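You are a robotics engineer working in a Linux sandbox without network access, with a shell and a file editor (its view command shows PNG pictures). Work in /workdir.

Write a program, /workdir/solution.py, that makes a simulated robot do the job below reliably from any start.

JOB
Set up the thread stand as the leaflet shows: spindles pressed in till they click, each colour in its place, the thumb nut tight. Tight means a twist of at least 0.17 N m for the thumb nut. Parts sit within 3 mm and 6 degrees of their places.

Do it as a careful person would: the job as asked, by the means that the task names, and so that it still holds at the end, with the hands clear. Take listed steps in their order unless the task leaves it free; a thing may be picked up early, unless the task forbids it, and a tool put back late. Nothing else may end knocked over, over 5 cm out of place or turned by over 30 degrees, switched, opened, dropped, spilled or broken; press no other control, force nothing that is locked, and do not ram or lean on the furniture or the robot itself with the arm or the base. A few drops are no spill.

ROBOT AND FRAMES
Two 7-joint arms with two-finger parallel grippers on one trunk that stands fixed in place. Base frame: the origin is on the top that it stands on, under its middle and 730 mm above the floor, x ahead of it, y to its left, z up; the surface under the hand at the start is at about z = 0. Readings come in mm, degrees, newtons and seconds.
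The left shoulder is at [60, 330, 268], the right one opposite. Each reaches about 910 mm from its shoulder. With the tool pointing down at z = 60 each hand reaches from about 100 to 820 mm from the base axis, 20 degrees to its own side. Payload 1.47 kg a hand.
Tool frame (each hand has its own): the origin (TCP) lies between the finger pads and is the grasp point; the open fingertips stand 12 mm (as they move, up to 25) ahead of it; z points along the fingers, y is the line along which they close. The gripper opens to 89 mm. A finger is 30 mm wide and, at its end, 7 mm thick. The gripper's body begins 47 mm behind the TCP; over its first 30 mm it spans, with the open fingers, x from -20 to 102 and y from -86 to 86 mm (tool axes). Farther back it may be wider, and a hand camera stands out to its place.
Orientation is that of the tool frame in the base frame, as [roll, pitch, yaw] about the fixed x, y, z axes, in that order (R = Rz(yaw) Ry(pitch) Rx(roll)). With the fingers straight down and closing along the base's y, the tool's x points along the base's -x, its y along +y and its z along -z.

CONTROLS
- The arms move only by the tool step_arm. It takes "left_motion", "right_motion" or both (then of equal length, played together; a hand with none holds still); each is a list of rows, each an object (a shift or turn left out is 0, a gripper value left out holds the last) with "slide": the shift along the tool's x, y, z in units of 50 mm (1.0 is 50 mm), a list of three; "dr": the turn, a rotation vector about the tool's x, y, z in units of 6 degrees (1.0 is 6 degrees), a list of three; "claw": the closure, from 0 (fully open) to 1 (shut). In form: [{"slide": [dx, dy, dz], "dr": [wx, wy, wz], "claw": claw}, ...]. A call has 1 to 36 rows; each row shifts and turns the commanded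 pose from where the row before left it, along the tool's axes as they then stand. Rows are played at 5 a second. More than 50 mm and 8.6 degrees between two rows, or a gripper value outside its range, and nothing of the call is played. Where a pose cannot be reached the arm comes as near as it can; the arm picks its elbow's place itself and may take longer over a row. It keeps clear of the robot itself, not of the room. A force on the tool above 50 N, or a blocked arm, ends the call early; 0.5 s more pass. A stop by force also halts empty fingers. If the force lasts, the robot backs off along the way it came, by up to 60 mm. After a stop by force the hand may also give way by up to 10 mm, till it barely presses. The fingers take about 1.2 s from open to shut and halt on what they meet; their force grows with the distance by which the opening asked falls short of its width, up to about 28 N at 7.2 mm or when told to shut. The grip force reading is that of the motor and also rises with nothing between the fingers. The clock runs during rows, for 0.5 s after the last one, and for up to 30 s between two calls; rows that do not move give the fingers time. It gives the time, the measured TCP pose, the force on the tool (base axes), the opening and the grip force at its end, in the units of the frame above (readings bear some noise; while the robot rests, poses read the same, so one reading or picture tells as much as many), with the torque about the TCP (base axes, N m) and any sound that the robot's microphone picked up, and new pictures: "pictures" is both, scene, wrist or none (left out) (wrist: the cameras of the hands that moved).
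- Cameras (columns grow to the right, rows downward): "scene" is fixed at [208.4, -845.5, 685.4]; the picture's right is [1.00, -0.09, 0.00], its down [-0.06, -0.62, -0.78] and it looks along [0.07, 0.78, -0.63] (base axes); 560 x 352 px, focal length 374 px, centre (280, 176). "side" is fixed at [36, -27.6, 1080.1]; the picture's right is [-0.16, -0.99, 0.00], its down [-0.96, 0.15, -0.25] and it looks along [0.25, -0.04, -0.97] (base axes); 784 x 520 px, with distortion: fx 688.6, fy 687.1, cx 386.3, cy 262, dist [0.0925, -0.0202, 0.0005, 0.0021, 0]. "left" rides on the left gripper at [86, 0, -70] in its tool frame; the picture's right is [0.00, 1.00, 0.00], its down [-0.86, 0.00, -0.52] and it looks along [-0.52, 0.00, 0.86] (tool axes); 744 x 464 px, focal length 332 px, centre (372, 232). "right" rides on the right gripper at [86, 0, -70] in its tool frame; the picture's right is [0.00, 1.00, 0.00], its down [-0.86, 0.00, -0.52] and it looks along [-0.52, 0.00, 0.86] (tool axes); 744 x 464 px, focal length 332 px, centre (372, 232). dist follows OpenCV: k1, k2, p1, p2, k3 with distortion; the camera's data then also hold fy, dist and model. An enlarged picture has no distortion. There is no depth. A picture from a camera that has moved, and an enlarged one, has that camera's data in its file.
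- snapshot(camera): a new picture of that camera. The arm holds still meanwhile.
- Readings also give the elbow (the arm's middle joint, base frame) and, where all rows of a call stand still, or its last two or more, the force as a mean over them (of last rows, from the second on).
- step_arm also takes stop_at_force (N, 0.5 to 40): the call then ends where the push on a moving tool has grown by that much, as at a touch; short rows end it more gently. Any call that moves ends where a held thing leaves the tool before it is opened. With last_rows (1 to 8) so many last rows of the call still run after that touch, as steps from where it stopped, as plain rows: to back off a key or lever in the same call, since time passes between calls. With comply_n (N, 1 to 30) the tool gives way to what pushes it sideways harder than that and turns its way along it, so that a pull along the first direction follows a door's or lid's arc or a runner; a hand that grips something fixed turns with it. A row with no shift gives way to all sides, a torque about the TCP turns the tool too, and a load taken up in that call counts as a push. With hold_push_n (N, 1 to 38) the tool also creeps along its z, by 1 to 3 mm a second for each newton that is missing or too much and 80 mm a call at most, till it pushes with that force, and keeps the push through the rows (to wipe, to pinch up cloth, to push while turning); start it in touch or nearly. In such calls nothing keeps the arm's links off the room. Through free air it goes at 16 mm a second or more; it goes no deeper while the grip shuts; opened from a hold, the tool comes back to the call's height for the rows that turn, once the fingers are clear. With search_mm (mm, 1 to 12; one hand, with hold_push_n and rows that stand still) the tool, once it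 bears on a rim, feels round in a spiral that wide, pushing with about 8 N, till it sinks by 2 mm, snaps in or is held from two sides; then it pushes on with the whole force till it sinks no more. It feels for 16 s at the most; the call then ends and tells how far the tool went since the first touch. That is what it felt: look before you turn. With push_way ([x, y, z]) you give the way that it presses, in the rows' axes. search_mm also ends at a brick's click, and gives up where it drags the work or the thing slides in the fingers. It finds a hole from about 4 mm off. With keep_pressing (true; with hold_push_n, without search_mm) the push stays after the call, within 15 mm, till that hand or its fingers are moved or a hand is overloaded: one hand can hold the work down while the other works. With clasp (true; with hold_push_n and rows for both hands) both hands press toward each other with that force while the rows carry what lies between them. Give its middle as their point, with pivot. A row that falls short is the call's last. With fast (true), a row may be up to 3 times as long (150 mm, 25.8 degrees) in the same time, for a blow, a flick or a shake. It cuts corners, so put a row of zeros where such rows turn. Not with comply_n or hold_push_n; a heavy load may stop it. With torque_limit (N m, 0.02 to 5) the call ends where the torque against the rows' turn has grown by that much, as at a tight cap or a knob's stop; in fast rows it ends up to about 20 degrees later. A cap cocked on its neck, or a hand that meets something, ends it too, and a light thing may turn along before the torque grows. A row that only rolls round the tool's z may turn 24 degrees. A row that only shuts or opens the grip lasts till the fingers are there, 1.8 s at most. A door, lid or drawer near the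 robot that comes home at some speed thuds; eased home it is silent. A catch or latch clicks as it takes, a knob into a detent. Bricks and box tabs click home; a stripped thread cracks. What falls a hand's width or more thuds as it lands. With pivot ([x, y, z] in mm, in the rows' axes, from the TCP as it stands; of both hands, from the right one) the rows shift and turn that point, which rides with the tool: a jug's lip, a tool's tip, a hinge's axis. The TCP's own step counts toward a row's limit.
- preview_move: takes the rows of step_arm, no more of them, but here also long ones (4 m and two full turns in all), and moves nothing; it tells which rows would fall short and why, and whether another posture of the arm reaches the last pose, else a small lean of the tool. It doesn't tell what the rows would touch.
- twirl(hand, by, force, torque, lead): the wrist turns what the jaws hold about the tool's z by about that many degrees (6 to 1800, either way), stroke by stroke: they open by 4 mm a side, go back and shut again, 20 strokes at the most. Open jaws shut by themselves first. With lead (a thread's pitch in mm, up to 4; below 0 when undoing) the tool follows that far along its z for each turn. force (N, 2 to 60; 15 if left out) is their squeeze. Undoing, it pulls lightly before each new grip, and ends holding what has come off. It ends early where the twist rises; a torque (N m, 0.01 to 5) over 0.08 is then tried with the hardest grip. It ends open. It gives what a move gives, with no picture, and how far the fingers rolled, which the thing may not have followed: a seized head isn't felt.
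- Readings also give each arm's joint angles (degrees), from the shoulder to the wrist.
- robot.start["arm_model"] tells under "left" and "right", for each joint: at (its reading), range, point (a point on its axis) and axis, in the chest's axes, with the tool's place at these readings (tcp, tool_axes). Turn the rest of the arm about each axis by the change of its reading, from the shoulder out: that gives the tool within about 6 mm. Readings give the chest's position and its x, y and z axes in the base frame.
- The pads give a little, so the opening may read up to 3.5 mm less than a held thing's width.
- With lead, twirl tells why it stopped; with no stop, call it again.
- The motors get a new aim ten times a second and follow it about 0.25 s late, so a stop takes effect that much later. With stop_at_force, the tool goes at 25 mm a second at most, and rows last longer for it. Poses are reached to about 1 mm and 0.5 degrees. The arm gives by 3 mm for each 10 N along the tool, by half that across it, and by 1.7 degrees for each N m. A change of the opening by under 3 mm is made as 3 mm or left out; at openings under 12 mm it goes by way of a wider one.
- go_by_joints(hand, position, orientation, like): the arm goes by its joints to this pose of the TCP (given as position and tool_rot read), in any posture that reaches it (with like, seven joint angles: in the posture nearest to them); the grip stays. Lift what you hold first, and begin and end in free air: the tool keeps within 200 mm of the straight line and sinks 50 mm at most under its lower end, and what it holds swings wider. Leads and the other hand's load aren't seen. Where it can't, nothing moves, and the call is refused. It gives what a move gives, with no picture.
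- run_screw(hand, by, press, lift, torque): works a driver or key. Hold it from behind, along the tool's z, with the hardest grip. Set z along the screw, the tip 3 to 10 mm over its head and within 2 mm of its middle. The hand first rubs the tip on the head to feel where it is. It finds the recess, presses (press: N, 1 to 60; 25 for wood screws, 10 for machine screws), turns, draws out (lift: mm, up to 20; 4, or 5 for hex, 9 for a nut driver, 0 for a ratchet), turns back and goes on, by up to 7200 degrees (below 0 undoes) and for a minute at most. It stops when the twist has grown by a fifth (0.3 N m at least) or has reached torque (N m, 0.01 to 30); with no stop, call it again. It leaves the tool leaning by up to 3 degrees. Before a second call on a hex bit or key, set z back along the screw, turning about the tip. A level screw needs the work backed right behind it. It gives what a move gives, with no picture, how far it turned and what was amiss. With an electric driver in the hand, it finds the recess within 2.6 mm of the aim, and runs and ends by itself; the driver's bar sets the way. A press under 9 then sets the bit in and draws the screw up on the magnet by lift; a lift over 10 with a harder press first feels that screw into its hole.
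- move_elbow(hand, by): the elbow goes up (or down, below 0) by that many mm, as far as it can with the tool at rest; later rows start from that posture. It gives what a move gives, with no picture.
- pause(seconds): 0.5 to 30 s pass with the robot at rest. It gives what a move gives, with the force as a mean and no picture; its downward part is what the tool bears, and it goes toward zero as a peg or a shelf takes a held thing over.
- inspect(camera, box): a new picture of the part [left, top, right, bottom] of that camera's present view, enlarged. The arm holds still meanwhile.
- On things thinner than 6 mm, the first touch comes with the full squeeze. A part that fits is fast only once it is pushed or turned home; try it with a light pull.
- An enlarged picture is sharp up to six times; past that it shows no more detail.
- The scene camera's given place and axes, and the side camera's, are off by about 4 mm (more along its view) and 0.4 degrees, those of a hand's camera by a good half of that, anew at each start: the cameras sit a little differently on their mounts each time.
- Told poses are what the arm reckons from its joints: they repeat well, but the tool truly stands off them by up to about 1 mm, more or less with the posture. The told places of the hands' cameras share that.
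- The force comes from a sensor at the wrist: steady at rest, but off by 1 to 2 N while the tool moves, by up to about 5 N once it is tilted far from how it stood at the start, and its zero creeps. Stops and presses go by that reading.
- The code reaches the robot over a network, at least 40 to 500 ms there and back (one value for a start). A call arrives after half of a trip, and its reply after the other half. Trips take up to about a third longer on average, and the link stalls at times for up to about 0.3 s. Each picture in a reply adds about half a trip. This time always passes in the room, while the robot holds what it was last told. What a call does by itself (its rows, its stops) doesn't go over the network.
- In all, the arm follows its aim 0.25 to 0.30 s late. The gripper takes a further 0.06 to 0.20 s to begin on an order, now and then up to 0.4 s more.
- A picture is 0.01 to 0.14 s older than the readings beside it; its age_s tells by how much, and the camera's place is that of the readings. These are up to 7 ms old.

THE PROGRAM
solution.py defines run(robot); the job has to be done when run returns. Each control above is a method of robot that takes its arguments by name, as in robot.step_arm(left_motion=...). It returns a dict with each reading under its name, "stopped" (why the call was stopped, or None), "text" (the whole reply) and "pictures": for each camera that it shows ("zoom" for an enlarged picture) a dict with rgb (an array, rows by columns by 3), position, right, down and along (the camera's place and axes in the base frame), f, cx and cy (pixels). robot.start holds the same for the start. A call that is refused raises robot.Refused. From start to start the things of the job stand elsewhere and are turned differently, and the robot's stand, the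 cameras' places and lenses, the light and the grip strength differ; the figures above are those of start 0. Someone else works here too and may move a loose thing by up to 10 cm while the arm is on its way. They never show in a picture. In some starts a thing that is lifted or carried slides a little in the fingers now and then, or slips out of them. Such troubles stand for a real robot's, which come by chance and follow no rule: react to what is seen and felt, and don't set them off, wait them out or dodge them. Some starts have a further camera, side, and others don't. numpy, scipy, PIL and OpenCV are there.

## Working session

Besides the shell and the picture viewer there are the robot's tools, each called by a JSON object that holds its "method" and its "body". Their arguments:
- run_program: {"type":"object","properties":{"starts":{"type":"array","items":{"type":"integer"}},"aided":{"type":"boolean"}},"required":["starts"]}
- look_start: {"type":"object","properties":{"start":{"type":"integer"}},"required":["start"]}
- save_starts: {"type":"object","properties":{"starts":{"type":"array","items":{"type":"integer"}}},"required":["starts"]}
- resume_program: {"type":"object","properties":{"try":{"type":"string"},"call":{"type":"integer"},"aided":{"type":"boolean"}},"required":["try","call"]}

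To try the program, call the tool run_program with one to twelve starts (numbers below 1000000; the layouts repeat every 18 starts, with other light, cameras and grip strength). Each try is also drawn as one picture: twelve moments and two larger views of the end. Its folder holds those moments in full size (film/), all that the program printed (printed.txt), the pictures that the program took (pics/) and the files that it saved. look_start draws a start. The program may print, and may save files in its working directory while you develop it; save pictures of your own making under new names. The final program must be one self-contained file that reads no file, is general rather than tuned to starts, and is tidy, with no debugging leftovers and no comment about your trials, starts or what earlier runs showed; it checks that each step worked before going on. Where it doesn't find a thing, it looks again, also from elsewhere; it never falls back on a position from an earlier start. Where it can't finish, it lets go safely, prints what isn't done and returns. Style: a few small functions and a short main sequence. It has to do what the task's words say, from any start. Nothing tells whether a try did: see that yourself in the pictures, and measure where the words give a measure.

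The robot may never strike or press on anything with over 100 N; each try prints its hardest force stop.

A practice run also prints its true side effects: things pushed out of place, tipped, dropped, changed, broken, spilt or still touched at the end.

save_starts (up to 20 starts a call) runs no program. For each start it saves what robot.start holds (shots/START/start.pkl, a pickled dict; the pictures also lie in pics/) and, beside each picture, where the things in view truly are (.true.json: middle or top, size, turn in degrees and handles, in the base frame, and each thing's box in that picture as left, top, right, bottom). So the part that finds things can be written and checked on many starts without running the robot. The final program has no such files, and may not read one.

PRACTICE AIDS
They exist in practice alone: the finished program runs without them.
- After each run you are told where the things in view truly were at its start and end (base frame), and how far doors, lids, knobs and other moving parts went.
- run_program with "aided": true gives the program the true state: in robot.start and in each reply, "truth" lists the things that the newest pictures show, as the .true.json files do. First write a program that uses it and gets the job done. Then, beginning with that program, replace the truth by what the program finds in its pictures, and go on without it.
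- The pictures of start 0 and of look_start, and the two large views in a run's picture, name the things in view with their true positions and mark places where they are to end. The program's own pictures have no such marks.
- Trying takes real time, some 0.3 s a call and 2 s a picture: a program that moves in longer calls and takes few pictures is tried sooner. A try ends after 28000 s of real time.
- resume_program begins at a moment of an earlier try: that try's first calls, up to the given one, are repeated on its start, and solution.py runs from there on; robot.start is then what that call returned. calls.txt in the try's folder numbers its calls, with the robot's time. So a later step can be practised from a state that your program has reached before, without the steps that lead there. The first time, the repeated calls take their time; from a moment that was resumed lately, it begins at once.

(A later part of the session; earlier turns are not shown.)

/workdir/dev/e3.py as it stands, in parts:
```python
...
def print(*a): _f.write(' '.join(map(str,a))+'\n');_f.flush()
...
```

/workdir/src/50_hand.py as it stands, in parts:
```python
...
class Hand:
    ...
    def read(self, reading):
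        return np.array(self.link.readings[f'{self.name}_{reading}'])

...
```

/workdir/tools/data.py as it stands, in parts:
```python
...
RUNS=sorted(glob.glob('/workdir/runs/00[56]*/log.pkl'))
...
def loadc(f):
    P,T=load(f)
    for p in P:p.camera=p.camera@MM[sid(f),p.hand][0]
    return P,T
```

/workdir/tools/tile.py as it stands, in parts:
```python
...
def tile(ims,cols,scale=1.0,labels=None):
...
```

```bash
cd /workdir && cat src/10_geometry.py src/20_models.py
```

```text
"""Sets up the thread stand as its leaflet shows, using the two hand cameras and the wrist force sensors.

Lengths are in mm, angles in degrees, forces in N. A pose is a 4x4 matrix in the robot's base frame.
"""
from dataclasses import dataclass, field
from functools import cached_property, lru_cache
from itertools import product

import cv2
import numpy as np
from scipy.optimize import least_squares
from scipy.spatial.transform import Rotation

X, Y, Z = np.eye(3)
FAR = 30.0


# ------------------------------------------------------------------ geometry

def shift(x=0.0, y=0.0, z=0.0):
    pose = np.eye(4)
    pose[:3, 3] = x, y, z
    return pose


def turn(rotation_vector):
    pose = np.eye(4)
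    pose[:3, :3] = cv2.Rodrigues(np.radians(np.asarray(rotation_vector, float)))[0]
    return pose


def turn_of(pose):
    return Rotation.from_matrix(pose[:3, :3]).as_rotvec(degrees=True)


def nudged(pose, move=(0, 0, 0), rotation_vector=(0, 0, 0)):
    """The pose moved, and turned about its own origin, both in the base's axes."""
    result = turn(rotation_vector) @ pose
    result[:3, 3] = pose[:3, 3] + move
    return result


def apply(pose, points):
    return np.asarray(points, float) @ pose[:3, :3].T + pose[:3, 3]


def inverse(pose):
    return np.linalg.inv(pose)


def norm(vectors):
    return np.linalg.norm(vectors, axis=-1)


def unit(vectors):
    return vectors / np.maximum(norm(vectors), 1e-9)[..., None]


def angle_between(a, b):
    return np.degrees(np.arctan2(norm(np.cross(a, b)), a @ b))


def swing(a, b):
    """The rotation vector of the shortest turn from direction a to direction b."""
    return unit(np.cross(a, b) + 1e-8 * X) * angle_between(a, b)


def tilt_of(pose):
    return angle_between(pose[:3, 2], Z)


def circle(count):
    angles = np.arange(count) * 2 * np.pi / count
    return np.stack([np.cos(angles), np.sin(angles)], 1)


class Solid:
    """A convex body between two level outlines of equally many corners."""

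    def __init__(self, low, high, z0, z1, pose=np.eye(4)):
        count = len(low)
        self.low = apply(pose, np.c_[low, np.full(count, z0)])
        self.high = apply(pose, np.c_[high, np.full(count, z1)])
        self.corners = np.vstack([self.low, self.high])
        self.least, self.most = self.corners.min(0), self.corners.max(0)
        sides = unit(np.cross(np.roll(self.low, -1, 0) - self.low, self.high - self.low))
        self.normals = np.vstack([sides, -pose[:3, 2], pose[:3, 2]])
        self.offsets = (self.normals * np.vstack([self.low, self.low[0], self.high[0]])).sum(1)

    def edges(self, spacing):
        """Points along the edges, with each one's direction and the normals of its two faces."""
        count, rows = len(self.low), []
        for i in range(count):
            j = (i + 1) % count
            for a, b, face in ((self.low[i], self.low[j], count), (self.high[i], self.high[j], count + 1),
                               (self.low[j], self.high[j], j)):
                steps = max(1, round(norm(b - a) / spacing)) if norm(b - a) > 0.05 else 0
                rows += [(a + (b - a) * (k + 0.5) / steps, unit(b - a), self.normals[i], self.normals[face])
                         for k in range(steps)]
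        return np.array(rows)

    def distance(self, points):
        """Signed distance of the points; it is understated next to an edge."""
        return (points @ self.normals.T - self.offsets).max(-1)

    def hides(self, eye, points, slack=0.15):
        """Which of the points have this body between them and the eye."""
        start = points @ self.normals.T - self.offsets + slack
        end = eye @ self.normals.T - self.offsets + slack
        crossing = start / np.where(start == end, 1e-9, start - end)
        enter = np.where(start > 0, np.where(end > 0, 2, crossing), 0).max(1)
        leave = np.where((end > 0) & (start <= 0), crossing, 1).min(1)
        return enter < leave

    def facing_side(self, eye):
        """The corners of the side faces that are turned to the eye."""
        facing = self.normals[:-2] @ eye - self.offsets[:-2]
        facing = facing >= min(0, facing.max())
        return self.corners[np.tile(facing | np.roll(facing, 1), 2)]


def drum(z0, z1, r0, r1=None, at=(0, 0), count=48, pose=np.eye(4)):
    outline = circle(count) / np.cos(np.pi / count)
    return Solid(outline * r0 + at, outline * (r1 or r0) + at, z0, z1, pose)


def rim(z, radius, at=(0, 0), count=32, facing=1, square=False):
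    """The edge of a round or square hole in a level face, in the form of Solid.edges."""
    out = circle(count)
    points = out / np.abs(out).max(1, keepdims=True) if square else out
    out = np.trunc(points * 1.001) if square else out
    rows = np.zeros((count, 4, 3))
    rows[:, 0], rows[:, 1, :2], rows[:, 2] = np.c_[points * radius + at, np.full(count, z)], out[:, ::-1] * [-1, 1], Z * facing
    return rows[norm(out) < 1.1]


def block(xs, ys, zs, radius=0, pose=np.eye(4)):
    (x0, x1), (y0, y1) = sorted(xs), sorted(ys)
    centres = [(x1 - radius, y1 - radius), (x0 + radius, y1 - radius),
               (x0 + radius, y0 + radius), (x1 - radius, y0 + radius)]
    arcs = [np.roll(circle(24), -6 * k, 0)[:7 if radius else 1] * radius + centre for k, centre in enumerate(centres)]
    return Solid(np.vstack(arcs), np.vstack(arcs), *zs, pose)


class Shape:
    """A rigid thing made of solids. Its marks are rims of holes: they are seen, but hide nothing."""

    def __init__(self, *solids, marks=(), spacing=1.5):
        self.solids, self.marks, self.spacing = solids, marks, spacing
        self.corners = np.vstack([solid.corners for solid in solids])

    @cached_property
    def edges(self):
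        return np.vstack([solid.edges(self.spacing) for solid in self.solids] + list(self.marks))

    def contour(self, eye):
        """The points and directions of the creases and outlines that are seen from the eye."""
        points, directions, first, second = self.edges.transpose(1, 0, 2)
        front = [((eye - points) * normals).sum(1) > 0 for normals in (first, second)]
        sharp = (first * second).sum(1) < 0.85
        seen = np.flatnonzero(np.where(sharp, front[0] | front[1], front[0] ^ front[1]))
        probes = points + 2 * first * (norm(second) == 0)[:, None]
        for solid in self.solids:
            seen = seen[~solid.hides(eye, probes[seen])]
        return points[seen], directions[seen]

    @cached_property
    def feelers(self):
        """Edge points about 4 mm apart."""
        points = self.edges[:, 0]
        return points[np.unique(np.floor(points / 4), axis=0, return_index=True)[1]]

    def gap_to(self, points, radii=0.0):
        """How near the points (or balls around them) come to the shape, up to FAR."""
        gap = FAR
        for solid in self.solids:
            near = np.maximum(solid.least - points, points - solid.most).max(1) - radii < gap
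            if near.any():
                gap = min(gap, (solid.distance(points[near]) - np.broadcast_to(radii, near.shape)[near]).min())
        return gap


def gap_between(shape, pose, other, other_pose):
    """How near two shapes come, up to FAR; below 0 where they overlap."""
    relative = inverse(pose) @ other_pose
    corners = apply(relative, other.corners)
    if np.maximum(shape.corners.min(0) - corners.max(0), corners.min(0) - shape.corners.max(0)).max() > FAR:
        return FAR
    return min(shape.gap_to(apply(relative, other.feelers)), other.gap_to(apply(inverse(relative), shape.feelers)))


# ------------------------------------------------------------------ the kit

# In the stand's frame x runs to the right and y to the mast, as in the leaflet's view from above.
PLATE_TOP, SEAT_TOP, PIN_TOP, SOCKET_TOP = 20.0, 32.0, 34.8, 50.0
SEATS = ((-75, -10), (0, -10), (75, -10))
PINS = ((-37.5, -47), (37.5, -47))
SOCKET = (0, 42)
BOARD_TOP = 8.0
RACK_SPINDLES = ((-15, -65), (-15, 0), (-15, 65))
RACK_MAST = (80, 50)


def post(at, half, zs):
    return block((at[0] - half, at[0] + half), (at[1] - half, at[1] + half), zs)


STAND = Shape(
    block((-124.8, 124.8), (-61.7, 61.7), (4, 18.7), 21.6), post(SOCKET, 11.3, (PLATE_TOP, SOCKET_TOP)),
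    *[drum(PLATE_TOP, SEAT_TOP, 25.85, at=at) for at in SEATS],
    *[drum(PLATE_TOP, PIN_TOP - 1, 2.6, at=at, count=12) for at in PINS],
    marks=[rim(*size, at, 24) for at in SEATS for size in ((SEAT_TOP, 5.5), (SEAT_TOP - 1.5, 4.05))]
    + [rim(PIN_TOP, 1.6, at, 12) for at in PINS], spacing=4)
RACK = Shape(
    block((-125, 125), (-105, 105), (0, BOARD_TOP), 10), post(RACK_MAST, 12.6, (BOARD_TOP, 42)),
    *[drum(BOARD_TOP, 30, 10, at=at, count=24) for at in RACK_SPINDLES], spacing=4)
TRAY = Shape(block((-125, 125), (-110, 110), (0, BOARD_TOP), 10), spacing=4)
LECTERN = Shape(block((0, 297), (-210, 210), (-2, 0), pose=shift(z=8) @ turn(-60 * Y)), spacing=8)
BOBBIN = Shape(drum(0.8, 10.8, 9.9), drum(0, 0.8, 10.45), drum(10.8, 11.6, 10.45),
               marks=[rim(11.6, 3.3), rim(0, 3.3, facing=-1)])
SPINDLE = Shape(drum(1, 99, 4, count=24), drum(0, 1, 3, 4, count=24), drum(99, 100, 4, 3, count=24))
HOLDER = Shape(drum(0, 34, 17.1, 12), marks=[rim(34, 4.45)])
CONE = Shape(drum(5.5, 70.7, 24, 15.7), drum(0, 5.5, 25.1, 24.1), drum(70.7, 78, 11.25, 10.05), marks=[rim(78, 6.8)])
MAST = Shape(post((0, 0), 6, (0, 180.4)), post((0, 0), 4, (180.4, 188)),
             drum(188, 196.4, 3, count=16), drum(196.4, 198, 3, 2, count=16))
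BAR = Shape(block((-92, 92), (-10, 10), (0, 8)), *[drum(4, 5, 5.7, at=(x, -27.2), count=24) for x, _ in SEATS],
            marks=[rim(8, 4.4, square=True)])
NUT = Shape(drum(10.8, 18.9, 11.3), drum(0, 10.8, 7.95), drum(18.9, 21.1, 11.3, 9.75))
```

```bash
cd /workdir && cat src/30_vision.py src/40_robot.py
```

```text
# ------------------------------------------------------------------ pictures

WIDE = (9, 6, 4, 2.5, 1.5, 0.9, 0.5)


def camera_pose(shot):
    pose = shift(*shot['position'])
    pose[:3, :3] = Rotation.from_matrix(np.array([shot['right'], shot['down'], shot['along']]).T).as_matrix()
    return pose


class Picture:
    """A hand camera's picture, with the poses of camera and tool and the fingers that stand in its view."""

    def __init__(self, shot, camera, tool=None, fingers=None):
        self.rgb, self.focal, self.camera, self.tool, self.fingers = shot['rgb'], shot['f'], camera, tool, fingers
        self.centre = np.array([shot['cx'], shot['cy']]) - 0.5
        self.size = np.array(self.rgb.shape[1::-1])

    @property
    def eye(self):
        return self.camera[:3, 3]

    @cached_property
    def tones(self):
        return np.log(cv2.GaussianBlur(self.rgb.astype(np.float32), (0, 0), 0.8) + 60)

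    def project(self, points, camera=None):
        camera = self.camera if camera is None else camera
        local = (points - camera[:3, 3]) @ camera[:3, :3]
        return self.centre + self.focal * local[..., :2] / np.maximum(local[..., 2:], 1)

    def on_level(self, pixels, height):
        """Where the rays through the pixels meet a level plane."""
        flat = (np.asarray(pixels, float) - self.centre) / self.focal
        rays = np.concatenate([flat, np.ones_like(flat[..., :1])], -1) @ self.camera[:3, :3].T
        return self.eye + rays * (height - self.eye[2]) / np.minimum(rays[..., 2:], -0.05)

    def scale(self, point):
        """Pixels per mm at a point."""
        return self.focal / max((point - self.eye) @ self.camera[:3, 2], 20)

    def shows(self, points, border=3):
        pixels = self.project(points)
        shown = ((pixels > border) & (pixels < self.size - 1 - border)).all(-1)
        eye, points = apply(inverse(self.tool), self.eye), apply(inverse(self.tool), points)
        for solid in self.fingers.solids:
            shown &= ~solid.hides(eye, points, -0.3)
        return shown

    def sample(self, image, pixels):
        flat = pixels.reshape(len(pixels), -1, 2).astype(np.float32)
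        values = cv2.remap(image, flat, None, cv2.INTER_LINEAR, borderMode=cv2.BORDER_REPLICATE)
        return values.reshape(*pixels.shape[:-1], -1)

    def edges_near(self, pixels, normals, reach):
        """How far along each normal the likeliest edge lies, and how clear it is (0 to 1)."""
        steps = np.arange(-np.ceil(reach) - 2, np.ceil(reach) + 3)
        lines = pixels[:, None] + steps[:, None] * normals[:, None]
        along = (normals[:, ::-1] * [1, -1])[:, None]
        tones = np.mean([self.sample(self.tones, lines + k * along) for k in (-1.5, 0, 1.5)], 0)
        slope = norm(tones[:, 2:] - tones[:, :-2])
        before, peak, after, steps = slope[:, :-2], slope[:, 1:-1], slope[:, 2:], steps[2:-2]
        clearness = np.clip((peak - 0.02) / 0.06, 0, None) * ((peak >= before) & (peak > after))
        best = np.arange(len(pixels)), (np.sqrt(clearness) * np.exp(-1.5 * (steps / reach) ** 2)).argmax(1)
        fraction = (before - after)[best] / np.minimum(2 * (before - 2 * peak + after)[best], -1e-6)
        return steps[best[1]] + np.clip(fraction, -1, 1), np.minimum(clearness[best], 1)


@dataclass
class Match:
    """Contour points of a shape, paired with edges in a picture."""
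    points: np.ndarray
    pixels: np.ndarray
    normals: np.ndarray
    weights: np.ndarray
    tolerance: float

    def misses(self, picture, pose, camera=None):
        seen = picture.project(apply(pose, self.points), camera)
        return ((seen - self.pixels) * self.normals).sum(1) / self.tolerance


def match_edges(picture, shape, pose, reach):
    points, directions = shape.contour(apply(inverse(pose), picture.eye))
    shown = picture.shows(apply(pose, points))
    points, directions = points[shown], directions[shown]
    pixels = picture.project(apply(pose, points))
    normals = unit(picture.project(apply(pose, points + 0.1 * directions)) - pixels)[:, ::-1] * [1, -1]
    reach = max(reach * picture.scale(pose[:3, 3]), 2)
    offsets, clearness = picture.edges_near(pixels, normals, reach) if len(points) else np.zeros((2, 0))
    tolerance = reach / 3
    weights = np.sqrt(clearness / (1 + (offsets / tolerance) ** 2))
    return Match(points, pixels + offsets[:, None] * normals, normals, weights, tolerance)


def fit_edges(pictures, shape, guess, spread, reaches=(3, 2, 1.2, 0.7, 0.5, 0.4)):
    """Lays a shape's contour on the pictures' edges. Gives the pose and the share of the contour that agrees.

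    spread says how far the pose may be from the guess: three shifts and three turns, in the base's axes.
    """
    def pose_at(values):
        return nudged(guess, *(values * spread).reshape(2, 3))

    def residuals(values):
        pose = pose_at(values)
        return np.concatenate([m.weights * m.misses(p, pose) for p, m in zip(pictures, matches)] + [3 * values])

    values = np.zeros(6)
    for reach in np.repeat(reaches, 2):
        matches = [match_edges(picture, shape, pose_at(values), reach) for picture in pictures]
        values = gauss_newton(residuals, values)
    weights = np.concatenate([m.weights for m in matches])
    return pose_at(values), (weights > 0.5).sum() / max(len(weights), 30)


def gauss_newton(residuals, values, step=1e-3):
    now = residuals(values)
    slopes = np.array([(residuals(values + step * axis) - now) / step for axis in np.eye(len(values))]).T
    return values - np.linalg.lstsq(slopes, now, rcond=None)[0]


def fit_mount(pictures, shape, guess):
    """From pictures of one shape taken from several sides: the camera's offset on its mount, and the shape's pose."""
    spread = np.array([3, 3, 3, 0.3, 0.3, 0.3, 5, 5, 0.5, 0.1, 0.1, 3])

    def poses_at(values):
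        move, rotation, *nudge = (values * spread).reshape(4, 3)
        return shift(*move) @ turn(rotation), nudged(guess, *nudge)

    def residuals(values):
        offset, pose = poses_at(values)
        misses = [m.weights * m.misses(p, pose, p.camera @ offset) for p, m in zip(pictures, matches)]
        return np.concatenate(misses + [10 * values])

    matches = [match_edges(p, shape, fit_edges([p], shape, guess, [6, 6, 4, 0.4, 0.4, 2], WIDE)[0], 0.5) for p in pictures]
    values = np.zeros(12)
    for _ in range(3):
        values = gauss_newton(residuals, values)
    return poses_at(values)


# ------------------------------------------------------------------ the robot's body

DOWN = turn(180 * X)
TRUNK = Shape(block((-110, 84), (-28, 28), (85, 125)), drum(0, 85, 52, count=16),
              drum(0, 700, 26, count=12, pose=shift(z=115) @ turn(-14 * Y)), spacing=6)
COLUMN = Shape(drum(0, 16, 65, count=24), drum(16, 320, 46, count=24), spacing=6)
TABLE = Shape(block((-2000, 2000), (-2000, 2000), (-500, 0)), spacing=4000)


def tool_turn(yaw, pitch=0.0):
    """Fingers down and the camera toward yaw; a positive pitch lifts the camera over the fingers."""
    return turn(yaw * Z) @ DOWN @ turn(pitch * Y)


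def tip_reach(opening):
    return np.interp(opening, (0, 12, 25, 40, 60, 75, 89), (24.4, 25.1, 25.1, 24, 20.9, 17.2, 12.3))


@lru_cache(None)
def finger_shape(opening):
    tip, half, solids = tip_reach(opening), opening / 2, []
    for side in (-1, 1):
        for width, ys, zs in ((15, (half, half + 7), (tip - 45, tip)), (8, (half, half + 14), (tip - 45, tip - 9)),
                              (15, (half + 2, half + 21), (tip - 56, tip - 36)),
                              (15, (8 + half / 2, half + 20), (-60, tip - 52)),
                              (8, (half + 5, half + 40), (-60, tip - 50)), (8, (20, 54 + 0.8 * half), (-100, tip - 59))):
            solids.append(block((-width, width), side * np.array(ys), zs))
    return Shape(*solids, spacing=3)


@lru_cache(None)
def hand_shape(*openings):
    """The gripper with its camera, and with its fingers at each of the openings."""
    body = Solid(block((-37, 37), (-46, 46), (0, 1)).low[:, :2], block((-21, 21), (-51, 51), (0, 1)).low[:, :2], -150, -47)
    return Shape(*[solid for opening in openings for solid in finger_shape(opening).solids], body,
                 drum(-290, -150, 42, count=16), block((-10, 10), (35, 56), (-176, -154)),
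                 block((-56, -20), (-18, 18), (-122, -85)), block((74, 110), (-14, 14), (-105, -68)),
                 block((20, 80), (-7, 7), (-132, -92)), spacing=5)


class Chain:
    """An arm's kinematics."""

    def __init__(self, model, chest):
        self.rest, self.limits = np.array(model['at']), np.array(model['range'])
        self.points, self.axes = apply(chest, model['point']), np.array(model['axis']) @ chest[:3, :3].T
        self.tool = shift(*model['tcp'])
        self.tool[:3, :3] = np.array(model['tool_axes']).T
        self.tool = chest @ self.tool
        self.shoulder = self.points[0]

    def forward(self, joints):
        """A point on each joint's axis, the axes, and the tool's pose."""
        frame, points, axes = np.eye(4), [], []
        for point, axis, angle in zip(self.points, self.axes, joints - self.rest):
            points.append(frame[:3, :3] @ point + frame[:3, 3])
            axes.append(frame[:3, :3] @ axis)
            joint = turn(axis * angle)
            joint[:3, 3] = point - joint[:3, :3] @ point
            frame = frame @ joint
        return np.array(points), np.array(axes), frame @ self.tool

    def solve(self, pose, swivel):
        """Joint angles for a pose, with the third joint at swivel; None where there are none."""
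        way = pose[:3, 3] - 247 * pose[:3, 2] - self.shoulder
        heading = np.degrees(np.arctan2(way[1], way[0])) * np.sign(self.axes[0, 2])
        joints = np.array([heading - swivel, -15, swivel, 115, 0, 80, 0])
        _, axes, tool = self.forward(joints)
        joints[6] = turn_of(pose @ inverse(tool)) @ axes[6]
        moving = [0, 1, 3, 4, 5, 6]
        for _ in range(25):
            points, axes, tool = self.forward(joints)
            error = np.r_[(pose - tool)[:3, 3] / 300, cv2.Rodrigues(pose[:3, :3] @ tool[:3, :3].T)[0].ravel()]
            if norm(error) < 1e-3:
                joints[6] = (joints[6] + 180) % 360 - 180
                return joints if self.slack(joints) > 3 and joints[5] > 12 else None
            slopes = np.c_[np.cross(axes, tool[:3, 3] - points) / 300, axes][moving]
            step = np.linalg.solve(slopes @ slopes.T + 1e-3 * np.eye(6), slopes @ error)
            joints[moving] += np.degrees(step / max(1, norm(step) / 0.6))
        return None

    def slack(self, joints):
        return np.minimum(joints - self.limits[:, 0], self.limits[:, 1] - joints).min()

    def balls(self, joints):
        """Centres and radii of balls that cover the links from the shoulder to the wrist."""
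        points, axes, _ = self.forward(joints)
        shoulder, elbow, wrist = points[[1, 3, 5]]
        centres = [shoulder + 72 * axes[1], shoulder - 72 * axes[1], elbow + 72 * axes[3], elbow - 72 * axes[3],
                   wrist + 45 * axes[5], wrist - 45 * axes[5],
                   *np.linspace(shoulder, elbow, 5), *np.linspace(elbow, wrist, 7)[1:]]
        return np.array(centres), np.array([50] * 6 + [60] * 10 + [48])
```

```bash
cd /workdir && cat src/50_hand.py src/60_room.py dev/e3.py tools/data.py
```

```text
# ------------------------------------------------------------------ moving and looking

SWIVELS = (0, 30, -30, 55, -55, 75, -75)
OPEN = 89


class Setback(Exception):
    """A step did not go as planned; look again and start it anew."""


class Link:
    """The robot and its newest readings."""

    def __init__(self, robot):
        self.robot, self.readings, self.log = robot, robot.start, ''

    def call(self, control, **arguments):
        try:
            reply = getattr(self.robot, control)(**arguments)
        except self.robot.Refused as refusal:
            raise Setback(f'{control} was refused: {refusal}') from None
        if 'time' in reply:
            self.readings = reply
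        self.log += reply['text']
        return reply


class Hand:
    """One arm with its gripper and camera."""

    def __init__(self, link, name):
        self.link, self.name = link, name
        start = link.robot.start
        chest = shift(*start['chest position'])
        chest[:3, :3] = np.array(start['chest axes']).T
        self.chain = Chain(start['arm_model'][name], chest)
        shot = link.call('snapshot', camera=name)['pictures'][name]
        self.lens = Picture(shot, np.eye(4))
        self.told_mount = inverse(self.pose) @ camera_pose(shot)
        self.mount = self.told_mount
        self.park = shift(self.chain.shoulder[0] + 300, self.chain.shoulder[1], 330) @ tool_turn(0, 12)
        self.load, self.load_pose = None, None

    def read(self, reading):
        return np.array(self.link.readings[f'{self.name}_{reading}'])

    @property
    def pose(self):
        pose = shift(*self.read('position'))
        pose[:3, :3] = Rotation.from_euler('xyz', self.read('tool_rot'), degrees=True).as_matrix()
        return pose

    @property
    def joints(self):
        return self.read('joint angles')

    @property
    def opening(self):
        return float(self.read('opening'))

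    def play(self, rows, **options):
        return self.link.call('step_arm', **{f'{self.name}_motion': rows}, **options)

    def set_opening(self, opening):
        self.play([{'claw': float(np.clip(1 - opening / OPEN, 0, 1))}])

    def glide(self, goal, pace=25.0, **options):
        """Moves in a straight line, by about pace mm a row. Tells why it stopped early, or None."""
        step = inverse(self.pose) @ goal
        count = int(np.clip(np.ceil(max(norm(step[:3, 3]) / pace, norm(turn_of(step)) / 5)), 1, 36))
        rotation = turn_of(step) / count
        rows = [{'slide': (turn(-k * rotation)[:3, :3] @ step[:3, 3] / count / 50).tolist(),
                 'dr': (rotation / 6).tolist()} for k in range(count)]
        return self.play(rows, **options)['stopped']

    def swing_to(self, pose, joints):
        angles = Rotation.from_matrix(pose[:3, :3]).as_euler('xyz', degrees=True)
        reply = self.link.call('go_by_joints', hand=self.name, position=pose[:3, 3].tolist(),
                               orientation=angles.tolist(), like=joints.tolist())
        if reply['stopped']:
            raise Setback(reply['stopped'])

    def look(self, points=None, border=8.0):
        """A picture, enlarged so that it just holds the points with a border (mm) around them."""
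        box = None if points is None else self.box_around(points, border)
        if box is None:
            shot = self.link.call('snapshot', camera=self.name)['pictures'][self.name]
        else:
            shot = self.link.call('inspect', camera=self.name, box=box)['pictures']['zoom']
        tool = camera_pose(shot) @ inverse(self.told_mount)
        return Picture(shot, tool @ self.mount, tool, finger_shape(round(self.opening)))

    def box_around(self, points, border):
        local = apply(inverse(self.pose @ self.mount), np.atleast_2d(points))
        pixels, size = self.lens.project(local), self.lens.size
        low, high = np.clip(pixels.min(0), 0, size), np.clip(pixels.max(0), 0, size)
        share = max(((high - low + 2 * border * self.lens.scale(local.mean(0))) / size).max(), 1 / 6)
        if share > 0.9:
            return None
        corner = np.clip((low + high - share * size) / 2, 0, (1 - share) * size)
        return [round(float(value)) for value in (*corner, *(corner + share * size))]


# ------------------------------------------------------------------ keeping clear

TRAVEL_GAP = 12.0


class Room:
    """What the arms have to keep clear of: the things on the table, the walls and each other."""

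    def __init__(self, hands, things):
        self.hands, self.things = hands, things
        self.fixtures = [(TABLE, np.eye(4)), (TRUNK, np.eye(4))]
        self.fixtures += [(COLUMN, shift(*hand.chain.shoulder[:2])) for hand in hands]
        self.limits = np.array([max(hand.pose[0, 3] for hand in hands) + 160, hands[0].chain.shoulder[1] + 145])

    def other(self, hand):
        return self.hands[hand is self.hands[0]]

    def obstacles(self, but=()):
        held = [hand.load for hand in self.hands]
        return [(thing.shape, thing.pose) for thing in self.things
                if thing.pose is not None and thing not in held and thing not in but]

    def gap(self, shape, pose, but=()):
        return min(gap_between(shape, pose, *other) for other in self.fixtures + self.obstacles(but))

    def arm_gap(self, hand, joints, other_joints=None):
        """How near an arm's links come to anything, and its gripper to the walls and the other arm."""
        other = self.other(hand)
        other_joints = other.joints if other_joints is None else other_joints
        (centres, radii), (other_centres, other_radii) = hand.chain.balls(joints), other.chain.balls(other_joints)
        gripper, tool, other_tool = hand_shape(OPEN), hand.chain.forward(joints)[2], other.chain.forward(other_joints)[2]
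        obstacles = self.fixtures[:2] + self.obstacles() + [(gripper, other_tool)]
        reach = np.vstack([centres + radii[:, None], apply(tool, gripper.corners)])[:, :2].max(0)
        return min((self.limits - reach).min(),
                   (norm(centres[:, None] - other_centres) - radii[:, None] - other_radii).min(),
                   gripper.gap_to(apply(inverse(tool), other_centres), other_radii),
                   gripper.gap_to(apply(inverse(tool), centres[:2]), radii[:2]),
                   gap_between(gripper, tool, gripper, other_tool),
                   *[shape.gap_to(apply(inverse(pose), centres), radii) for shape, pose in obstacles])

    def posture(self, hand, *poses, like=0.0, other_joints=None):
        """Joint angles for the first pose, in a posture that reaches all the poses and keeps clear; or None."""
        for swivel in sorted(SWIVELS, key=lambda angle: abs(angle - like)):
            postures = []
            for pose in poses:
                joints = hand.chain.solve(pose, swivel)
                if joints is None or abs(joints[6]) > 160 or self.arm_gap(hand, joints, other_joints) < TRAVEL_GAP:
                    break
                postures.append(joints)
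            else:
                if np.ptp(postures, axis=0).max() < 60:
                    return postures[0]
        return None

    def gap_at(self, hand, joints):
        tool = hand.chain.forward(joints)[2]
        load = self.gap(hand.load.shape, tool @ hand.load_pose) if hand.load else FAR
        return min(load, self.gap(hand_shape(round(hand.opening)), tool), self.arm_gap(hand, joints))

    def sweep_is_clear(self, hand, start, end, gap):
        """Whether a move by joints keeps the gap; next to a tight start or end it need only be no tighter."""
        length = norm((hand.chain.forward(end)[2] - hand.chain.forward(start)[2])[:3, 3])
        count = int(max(length / 15, np.abs(end - start).max() / 8)) + 2
        first, last = self.gap_at(hand, start), self.gap_at(hand, end)
        return all(self.gap_at(hand, start + (end - start) * k / count)
                   >= min(gap, first + 2 * k - 4, last + 2 * (count - k) - 4) for k in range(1, count))

    def routes(self, hand, pose, joints):
        """Lists of (pose, joints) that lead to a goal, ever higher above the table."""
        def raised(tool, like, height):
            tool = nudged(tool, Z * (height - tool[2, 3]))
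            return tool, self.posture(hand, tool, like=like[2])

        goal = (pose, joints)
        yield [goal]
        for height in max(pose[2, 3], hand.pose[2, 3]) + np.array([5, 45, 90, 150, 220]):
            up, over = raised(hand.pose, hand.joints, height), raised(pose, joints, height)
            middle = raised(hand.park, np.zeros(3), height)
            for route in ([up], [over], [up, over], [middle], [up, middle], [middle, over], [up, middle, over]):
                if all(stop is not None and self.gap_at(hand, stop) >= TRAVEL_GAP for _, stop in route):
                    yield route + [goal]

    def travel(self, hand, pose, joints=None):
        """Takes a hand through free air to a pose."""
        joints = self.posture(hand, pose) if joints is None else joints
        if joints is None:
            raise Setback(f'the {hand.name} hand cannot reach {pose[:3, 3].round()}')
        for gap in (TRAVEL_GAP, 3):
            for route in self.routes(hand, pose, joints):
                stops = [hand.joints] + [stop for _, stop in route]
                if all(self.sweep_is_clear(hand, a, b, gap) for a, b in zip(stops, stops[1:])):
                    for stop in route:
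                        hand.swing_to(*stop)
                    return
        raise Setback(f'the {hand.name} hand has no free way to {pose[:3, 3].round()}')

import pickle,time
np.set_printoptions(precision=1,suppress=True,linewidth=170)
_f=open('log.txt','w')
def print(*a): _f.write(' '.join(map(str,a))+'\n');_f.flush()
class T:
    def __init__(s,shape,pose,name=''): s.shape,s.pose,s.name=shape,pose,name
def run(robot):
    link=Link(robot);L,R=Hand(link,'left'),Hand(link,'right')
    log=[];truth={}
    oc=link.call
    def call(c,**k):
        r=oc(c,**k)
        for t in r.get('truth') or []: truth[(t['name'],tuple(t['centre']))]=t
        if c=='go_by_joints':
            h=k['hand'];print(h,r['time'],np.array(k['position']),'err',np.array(r[h+'_position'])-k['position'],'like',np.round(k['like']),'dj',np.abs(np.array(r[h+'_joint angles'])-k['like']).max().round(1),[l for l in r['text'].split('\n') if 'leant' in l])
        return r
    link.call=call
    for t in robot.start['truth']: truth[(t['name'],tuple(t['centre']))]=t
    things=[]
    room=Room([L,R],things)
    def look(h,tag,*a):
        p=h.look(*a);log.append(dict(tag=tag,hand=h.name,rgb=p.rgb,f=p.focal,cx=p.centre[0]+.5,cy=p.centre[1]+.5,camera=p.camera,tool=p.tool,opening=h.opening,read=h.pose))
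    for h in(R,L):
        if h.pose[2,3]<320: h.glide(nudged(h.pose,Z*(330-h.pose[2,3])))
        room.travel(h,h.park);look(h,'park')
    for (n,c),t in truth.items():
        if n=='leaflet': things.append(T(LECTERN,shift(c[0]-96,c[1])));room.limits[0]=c[0]+100
        else:
            a,b,_=np.array(t['size'])/2+(8 if t['tilt'] else 0)
            things.append(T(Shape(block((-a,a),(-b,b),t['foot_top_z']),spacing=4),shift(c[0],c[1])@turn(Z*t['yaw']),n))
            if n=='mast': room.limits[1]=max(room.limits[1],c[1]+235)
    def view(h,P,yaws,pitch,dist):
        for dd in (0,50,100):
          for pt in (pitch,0,-15):
            for yaw in yaws:
                tool=tool_turn(yaw,pt);tool[:3,3]=P-apply(tool@h.mount,[0,0,dist+dd])
                q=room.posture(h,tool)
                if q is not None and room.gap_at(h,q)>=12:
                    try: room.travel(h,tool,q);link.call('pause',seconds=.5);return yaw
                    except Setback as e: print('SETBACK',e)
        print('NO VIEW',P)
    B=[np.array(c) for (n,c) in truth if n=='thread stand base'][0]
    for h,sg in((R,-1),(L,1)):
        mine=[(n,np.array(c)) for (n,c) in list(truth) if n not in('leaflet','parts board','thread stand base') and (c[1]-B[1])*sg>0]
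        C=np.mean([c for _,c in mine],0);C[2]=20
        look(h,'survey',C,170)
        az=np.degrees(np.arctan2(*(B-h.chain.shoulder)[1::-1]))
        for y,p in((0,25),(-100,0),(100,0),(20,-15)):
            if view(h,B,[az+y,az+y*.7+10],p,270) is not None: look(h,'base',B,100)
        if view(h,C,[-sg*90,-sg*60,-sg*120],20,380) is not None: look(h,'wide');look(h,'survey2',C,170)
        sp=0
        for n,c in mine:
            if n=='spindle':
                sp+=1
                if sp>1: continue
            az=np.degrees(np.arctan2(*(c-h.chain.shoulder)[1::-1]))
            for ys in([az+d for d in(0,30,-30,60,-60)],[az+d for d in(110,-110,80,-80,140,-140)]):
                if view(h,c,ys,0,220) is not None: look(h,n,c,{'thread guide bar':100,'mast':90,'spindle':60}.get(n,60 if 'thread cone' in n else 35))
        room.travel(h,h.park)
    pickle.dump(dict(log=log,truth=list(truth.values())),open('log.pkl','wb'))
    print('done',len(log),time.process_time())
import pickle,sys,time,glob,os
os.environ['OMP_NUM_THREADS']='1';os.environ['OPENBLAS_NUM_THREADS']='1'
exec(open('/workdir/tools/cal.py').read())
for f in sorted(glob.glob('/workdir/src/[1-6]*.py')): exec(compile(open(f).read(),f,'exec'))
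RUNS=sorted(glob.glob('/workdir/runs/00[56]*/log.pkl'))
def load(f):
    d=pickle.load(open(f,'rb'));P=[]
    for l in d['log']:
        p=Picture(l,l['camera'],l['tool'],finger_shape(round(l['opening'])));p.tag=l['tag'];p.hand=l['hand'];P.append(p)
    return P,d['truth']
def sid(f): return f.split('start')[1].split('/')[0]
MM=pickle.load(open('/workdir/dev/mounts.pkl','rb'))
def loadc(f):
    P,T=load(f)
    for p in P:p.camera=p.camera@MM[sid(f),p.hand][0]
    return P,T
```

```bash
cd /workdir && cat tools/cal.py tools/tile.py tools/summ.py; ls runs; python -c "
exec(open('tools/data.py').read())
P,T=loadc(RUNS[0])
print([(p.tag,p.hand,p.rgb.shape) for p in P])
for t in T: print(t)
"
```

```text
import pickle,sys,time
sys.path.insert(0,'/workdir/tools')
from tile import tile
for f in('10_geometry','30_vision'): exec(open(f'/workdir/src/{f}.py').read())
np.set_printoptions(precision=2,suppress=True,linewidth=170)
def overlay(pic,items,k=1,crop=None):
    im=cv2.resize(pic.rgb[:,:,::-1],None,fx=k,fy=k,interpolation=cv2.INTER_CUBIC)
    allp=[]
    for shape,pose in items:
        pts,_=shape.contour(apply(inverse(pose),pic.eye));pts=apply(pose,pts);pts=pts[pic.shows(pts)]
        px=(pic.project(pts)+.5)*k-.5;allp.append(px)
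        for u,v in px: cv2.circle(im,(int(round(u*16)),int(round(v*16))),8,(255,0,255),-1,cv2.LINE_8,4)
    if crop and len(np.vstack(allp)):
        px=np.vstack(allp);c=(px.min(0)+px.max(0))/2;s=(px.max(0)-px.min(0)).max()*1.15+10
        M=np.array([[crop/s,0,crop/2-c[0]*crop/s],[0,crop/s,crop/2-c[1]*crop/s]])
        im=cv2.warpAffine(cv2.resize(pic.rgb[:,:,::-1],None,fx=k,fy=k),M,(crop,crop),flags=cv2.INTER_CUBIC)
        for u,v in px@M[:,:2].T+M[:,2]: cv2.circle(im,(int(round(u*16)),int(round(v*16))),8,(255,0,255),-1,cv2.LINE_8,4)
    return im
def calib(obs,make,dims,poses,free,reaches=(3,2,2,1.2,1.2,.7,.7,.5,.5,.4,.4),mount=True,tiltfree=0.05):
    """obs: list of (picture, pose index). Fits dims (names in free), poses and a camera mount correction."""
    names=list(free);told=[p.camera.copy() for p,_ in obs]
    x=np.r_[np.zeros(6),np.zeros(6*len(poses)),[dims[n] for n in names],np.zeros(3*len(obs))]
    nd=len(names);o=6+6*len(poses)
    def un(x):
        M=shift(*x[:3])@turn(x[3:6])
        return M,[nudged(p,x[6+6*i:9+6*i],x[9+6*i:12+6*i]) for i,p in enumerate(poses)],dict(dims,**dict(zip(names,x[o:o+nd]))),x[o+nd:].reshape(-1,3)
    x0=x.copy()
    for reach in reaches:
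        M,P,D,J=un(x);sh=make(**D)
        E0=sh.edges[:,0]
        dE=[]
        for n in names:
            for e in(1e-4,-1e-4):
                E=make(**dict(D,**{n:D[n]+e})).edges[:,0]
                if len(E)==len(E0):break
            dE.append((E-E0)/e if len(E)==len(E0) else 0*E0)
        dE=np.array(dE).reshape(nd,len(E0),3)
        from scipy.spatial import cKDTree
        T=cKDTree(E0);ms=[]
        for (p,i),t,j in zip(obs,told,J):
            p.camera=shift(*j)@t@M;m=match_edges(p,sh,P[i],reach);m.idx=T.query(m.points)[1];m.p0=m.points;ms.append(m)
        xb=x.copy()
        def res(x):
            M,P,D,J=un(x);r=[]
            for (p,i),t,m,j in zip(obs,told,ms,J):
                m.points=m.p0+np.tensordot(x[o:o+nd]-xb[o:o+nd],dE[:,m.idx],1)
                r.append(m.weights*m.misses(p,P[i],shift(*j)@t@M))
            r+=[3*x[:6]/np.array([2,2,2,.3,.3,.3])*(1 if mount else 1000),3*(x[6:o].reshape(-1,6)/[5,5,1 if tiltfree<1 else 5,tiltfree,tiltfree,3]).ravel(),3*(x-x0)[o:o+nd]/4,3*J.ravel()/.3]
            return np.concatenate(r)
        x=gauss_newton(res,x)
    M,P,D,J=un(x)
    print('mount',x[:6],'jit',np.abs(J).max().round(2),'agree',np.round([(m.weights>.5).mean() for m in ms],2));print(x[6:o].reshape(-1,6));print({n:round(float(D[n]),2) for n in names})
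    return make(**D),P,D,M
import sys,cv2,numpy as np
def tile(ims,cols,scale=1.0,labels=None):
    ims=[cv2.resize(i,None,fx=scale,fy=scale,interpolation=cv2.INTER_AREA if scale<1 else cv2.INTER_CUBIC) for i in ims]
    h=max(i.shape[0] for i in ims);w=max(i.shape[1] for i in ims)
    rows=(len(ims)+cols-1)//cols
    o=np.zeros((rows*h,cols*w,3),np.uint8)
    for k,i in enumerate(ims):
        o[k//cols*h:k//cols*h+i.shape[0],k%cols*w:k%cols*w+i.shape[1]]=i
        if labels: cv2.putText(o,str(labels[k]),(k%cols*w+4,k//cols*h+16),0,0.5,(0,0,255),1,cv2.LINE_AA)
    return o
if __name__=='__main__':
    out,cols,scale=sys.argv[1],int(sys.argv[2]),float(sys.argv[3])
    fs=sys.argv[4:]
    cv2.imwrite(out,tile([cv2.imread(f) for f in fs],cols,scale,[f.split('/')[-1] for f in fs]))
import json,glob,pickle,sys
def truth(s):
    out={}
    for f in glob.glob(f'shots/{s}/pics/*.true.json'):
        for t in json.load(open(f))['things']:
            out[(t['name'],tuple(t['centre']))]=t
    return sorted(out.values(),key=lambda t:t['name'])
if __name__=='__main__':
  for s in map(int,sys.argv[1:]):
    d=pickle.load(open(f'shots/{s}/start.pkl','rb'))
    print('==',s,d['left_position'],d['right_position'],d['chest position'],list(d['pictures']))
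    for t in truth(s):
        print('  ',t['name'][:18].ljust(18),*[int(v) for v in t['centre']],'|',*[int(v) for v in t['size']],'|',int(t['yaw']),t['tilt'], [k for k in t if k not in('name','centre','size','yaw','tilt','foot_top_z','box')] or '')
002_start4
003_start0
004_start0
005_start0
006_start21
006_start22
006_start25
006_start26
006_start28
006_start30
006_start31
006_start33
006_start34
006_start35
[('park', 'right', (464, 744, 3)), ('park', 'left', (464, 744, 3)), ('survey', 'right', (464, 744, 3)), ('base', 'right', (464, 744, 3)), ('base', 'right', (464, 744, 3)), ('base', 'right', (464, 744, 3)), ('base', 'right', (464, 744, 3)), ('wide', 'right', (464, 744, 3)), ('survey2', 'right', (464, 744, 3)), ('red thread cone', 'right', (464, 744, 3)), ('red thread cone', 'right', (464, 744, 3)), ('yellow thread cone', 'right', (464, 744, 3)), ('yellow thread cone', 'right', (464, 744, 3)), ('blue thread cone', 'right', (464, 744, 3)), ('blue thread cone', 'right', (464, 744, 3)), ('red bobbin', 'right', (464, 744, 3)), ('red bobbin', 'right', (464, 744, 3)), ('blue bobbin', 'right', (464, 744, 3)), ('blue bobbin', 'right', (464, 744, 3)), ('thread guide bar', 'right', (464, 744, 3)), ('thread guide bar', 'right', (464, 744, 3)), ('survey', 'left', (464, 744, 3)), ('base', 'left', (464, 744, 3)), ('base', 'left', (464, 744, 3)), ('base', 'left', (464, 744, 3)), ('base', 'left', (464, 744, 3)), ('wide', 'left', (464, 744, 3)), ('survey2', 'left', (464, 744, 3)), ('cone holder', 'left', (464, 744, 3)), ('cone holder', 'left', (464, 744, 3)), ('cone holder', 'left', (464, 744, 3)), ('cone holder', 'left', (464, 744, 3)), ('cone holder', 'left', (464, 744, 3)), ('cone holder', 'left', (464, 744, 3)), ('mast', 'left', (464, 744, 3)), ('mast', 'left', (464, 744, 3)), ('spindle',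 'left', (464, 744, 3)), ('spindle', 'left', (464, 744, 3)), ('thumb nut', 'left', (464, 744, 3)), ('thumb nut', 'left', (464, 744, 3))]
{'name': 'thread stand base', 'centre': [315.0, -98.0, 25.0], 'size': [250.0, 124.0, 50.0], 'yaw': 9.0, 'tilt': 0, 'foot_top_z': [0.0, 50.0]}
{'name': 'cone holder', 'centre': [374.0, 68.0, 21.0], 'size': [34.0, 32.0, 34.0], 'yaw': -92.0, 'tilt': 16, 'foot_top_z': [0.0, 42.0]}
{'name': 'red thread cone', 'centre': [321.0, -353.0, 47.0], 'size': [50.0, 50.0, 78.0], 'yaw': 18.0, 'tilt': 0, 'foot_top_z': [8.0, 86.0]}
{'name': 'cone holder', 'centre': [424.0, 161.0, 25.0], 'size': [34.0, 32.0, 34.0], 'yaw': 49.0, 'tilt': 0, 'foot_top_z': [8.0, 42.0]}
{'name': 'yellow thread cone', 'centre': [307.0, -447.0, 47.0], 'size': [50.0, 50.0, 78.0], 'yaw': -84.0, 'tilt': 0, 'foot_top_z': [8.0, 86.0]}
{'name': 'cone holder', 'centre': [247.0, 234.0, 25.0], 'size': [34.0, 32.0, 34.0], 'yaw': -112.0, 'tilt': 0, 'foot_top_z': [8.0, 42.0]}
{'name': 'blue thread cone', 'centre': [189.0, -266.0, 45.0], 'size': [50.0, 50.0, 78.0], 'yaw': -175.0, 'tilt': 17, 'foot_top_z': [-2.0, 92.0]}
{'name': 'red bobbin', 'centre': [188.0, -436.0, 11.0], 'size': [21.0, 21.0, 12.0], 'yaw': 166.0, 'tilt': 34, 'foot_top_z': [-2.0, 23.0]}
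{'name': 'blue bobbin', 'centre': [278.0, -280.0, 14.0], 'size': [21.0, 21.0, 12.0], 'yaw': 57.0, 'tilt': 0, 'foot_top_z': [8.0, 20.0]}
{'name': 'mast', 'centre': [405.0, 240.0, 107.0], 'size': [12.0, 12.0, 198.0], 'yaw': -90.0, 'tilt': 0, 'foot_top_z': [8.0, 206.0]}
{'name': 'thread guide bar', 'centre': [397.0, -359.0, 25.0], 'size': [184.0, 43.0, 9.0], 'yaw': -84.0, 'tilt': 0, 'foot_top_z': [20.0, 29.0]}
{'name': 'spindle', 'centre': [310.0, 255.0, 58.0], 'size': [8.0, 8.0, 100.0], 'yaw': -90.0, 'tilt': 0, 'foot_top_z': [8.0, 108.0]}
{'name': 'spindle', 'centre': [310.0, 190.0, 58.0], 'size': [8.0, 8.0, 100.0], 'yaw': -90.0, 'tilt': 0, 'foot_top_z': [8.0, 108.0]}
{'name': 'spindle', 'centre': [310.0, 125.0, 58.0], 'size': [8.0, 8.0, 100.0], 'yaw': -90.0, 'tilt': 0, 'foot_top_z': [8.0, 108.0]}
{'name': 'thumb nut', 'centre': [362.0, 287.0, 19.0], 'size': [23.0, 23.0, 21.0], 'yaw': -64.0, 'tilt': 0, 'foot_top_z': [8.0, 29.0]}
{'name': 'leaflet', 'centre': [577.0, -63.0, 133.0], 'size': [420.0, 193.0, 265.0], 'yaw': -91.0, 'tilt': 0, 'foot_top_z': [0.0, 265.0]}
{'name': 'parts board', 'centre': [313.0, -368.0, 10.0], 'size': [220.0, 250.0, 20.0], 'yaw': -84.0, 'tilt': 0, 'foot_top_z': [0.0, 20.0]}
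{'name': 'parts board', 'centre': [325.0, 190.0, 21.0], 'size': [210.0, 250.0, 42.0], 'yaw': -90.0, 'tilt': 0, 'foot_top_z': [0.0, 42.0]}
```

```bash
cd /workdir && python -c "
exec(open('tools/data.py').read())
exec(open('tools/tile.py').read().split('if __name__')[0])
ims=[]
for f in RUNS[:3]:
    P,T=loadc(f)
    ims+=[p.rgb for p in P if p.tag in('park','wide')]
import cv2
rows=[np.hstack(ims[i:i+2]) for i in range(0,8,2)]
cv2.imwrite('view/a.png',np.vstack(rows)[...,::-1])
"
```

```text
(no output)
```

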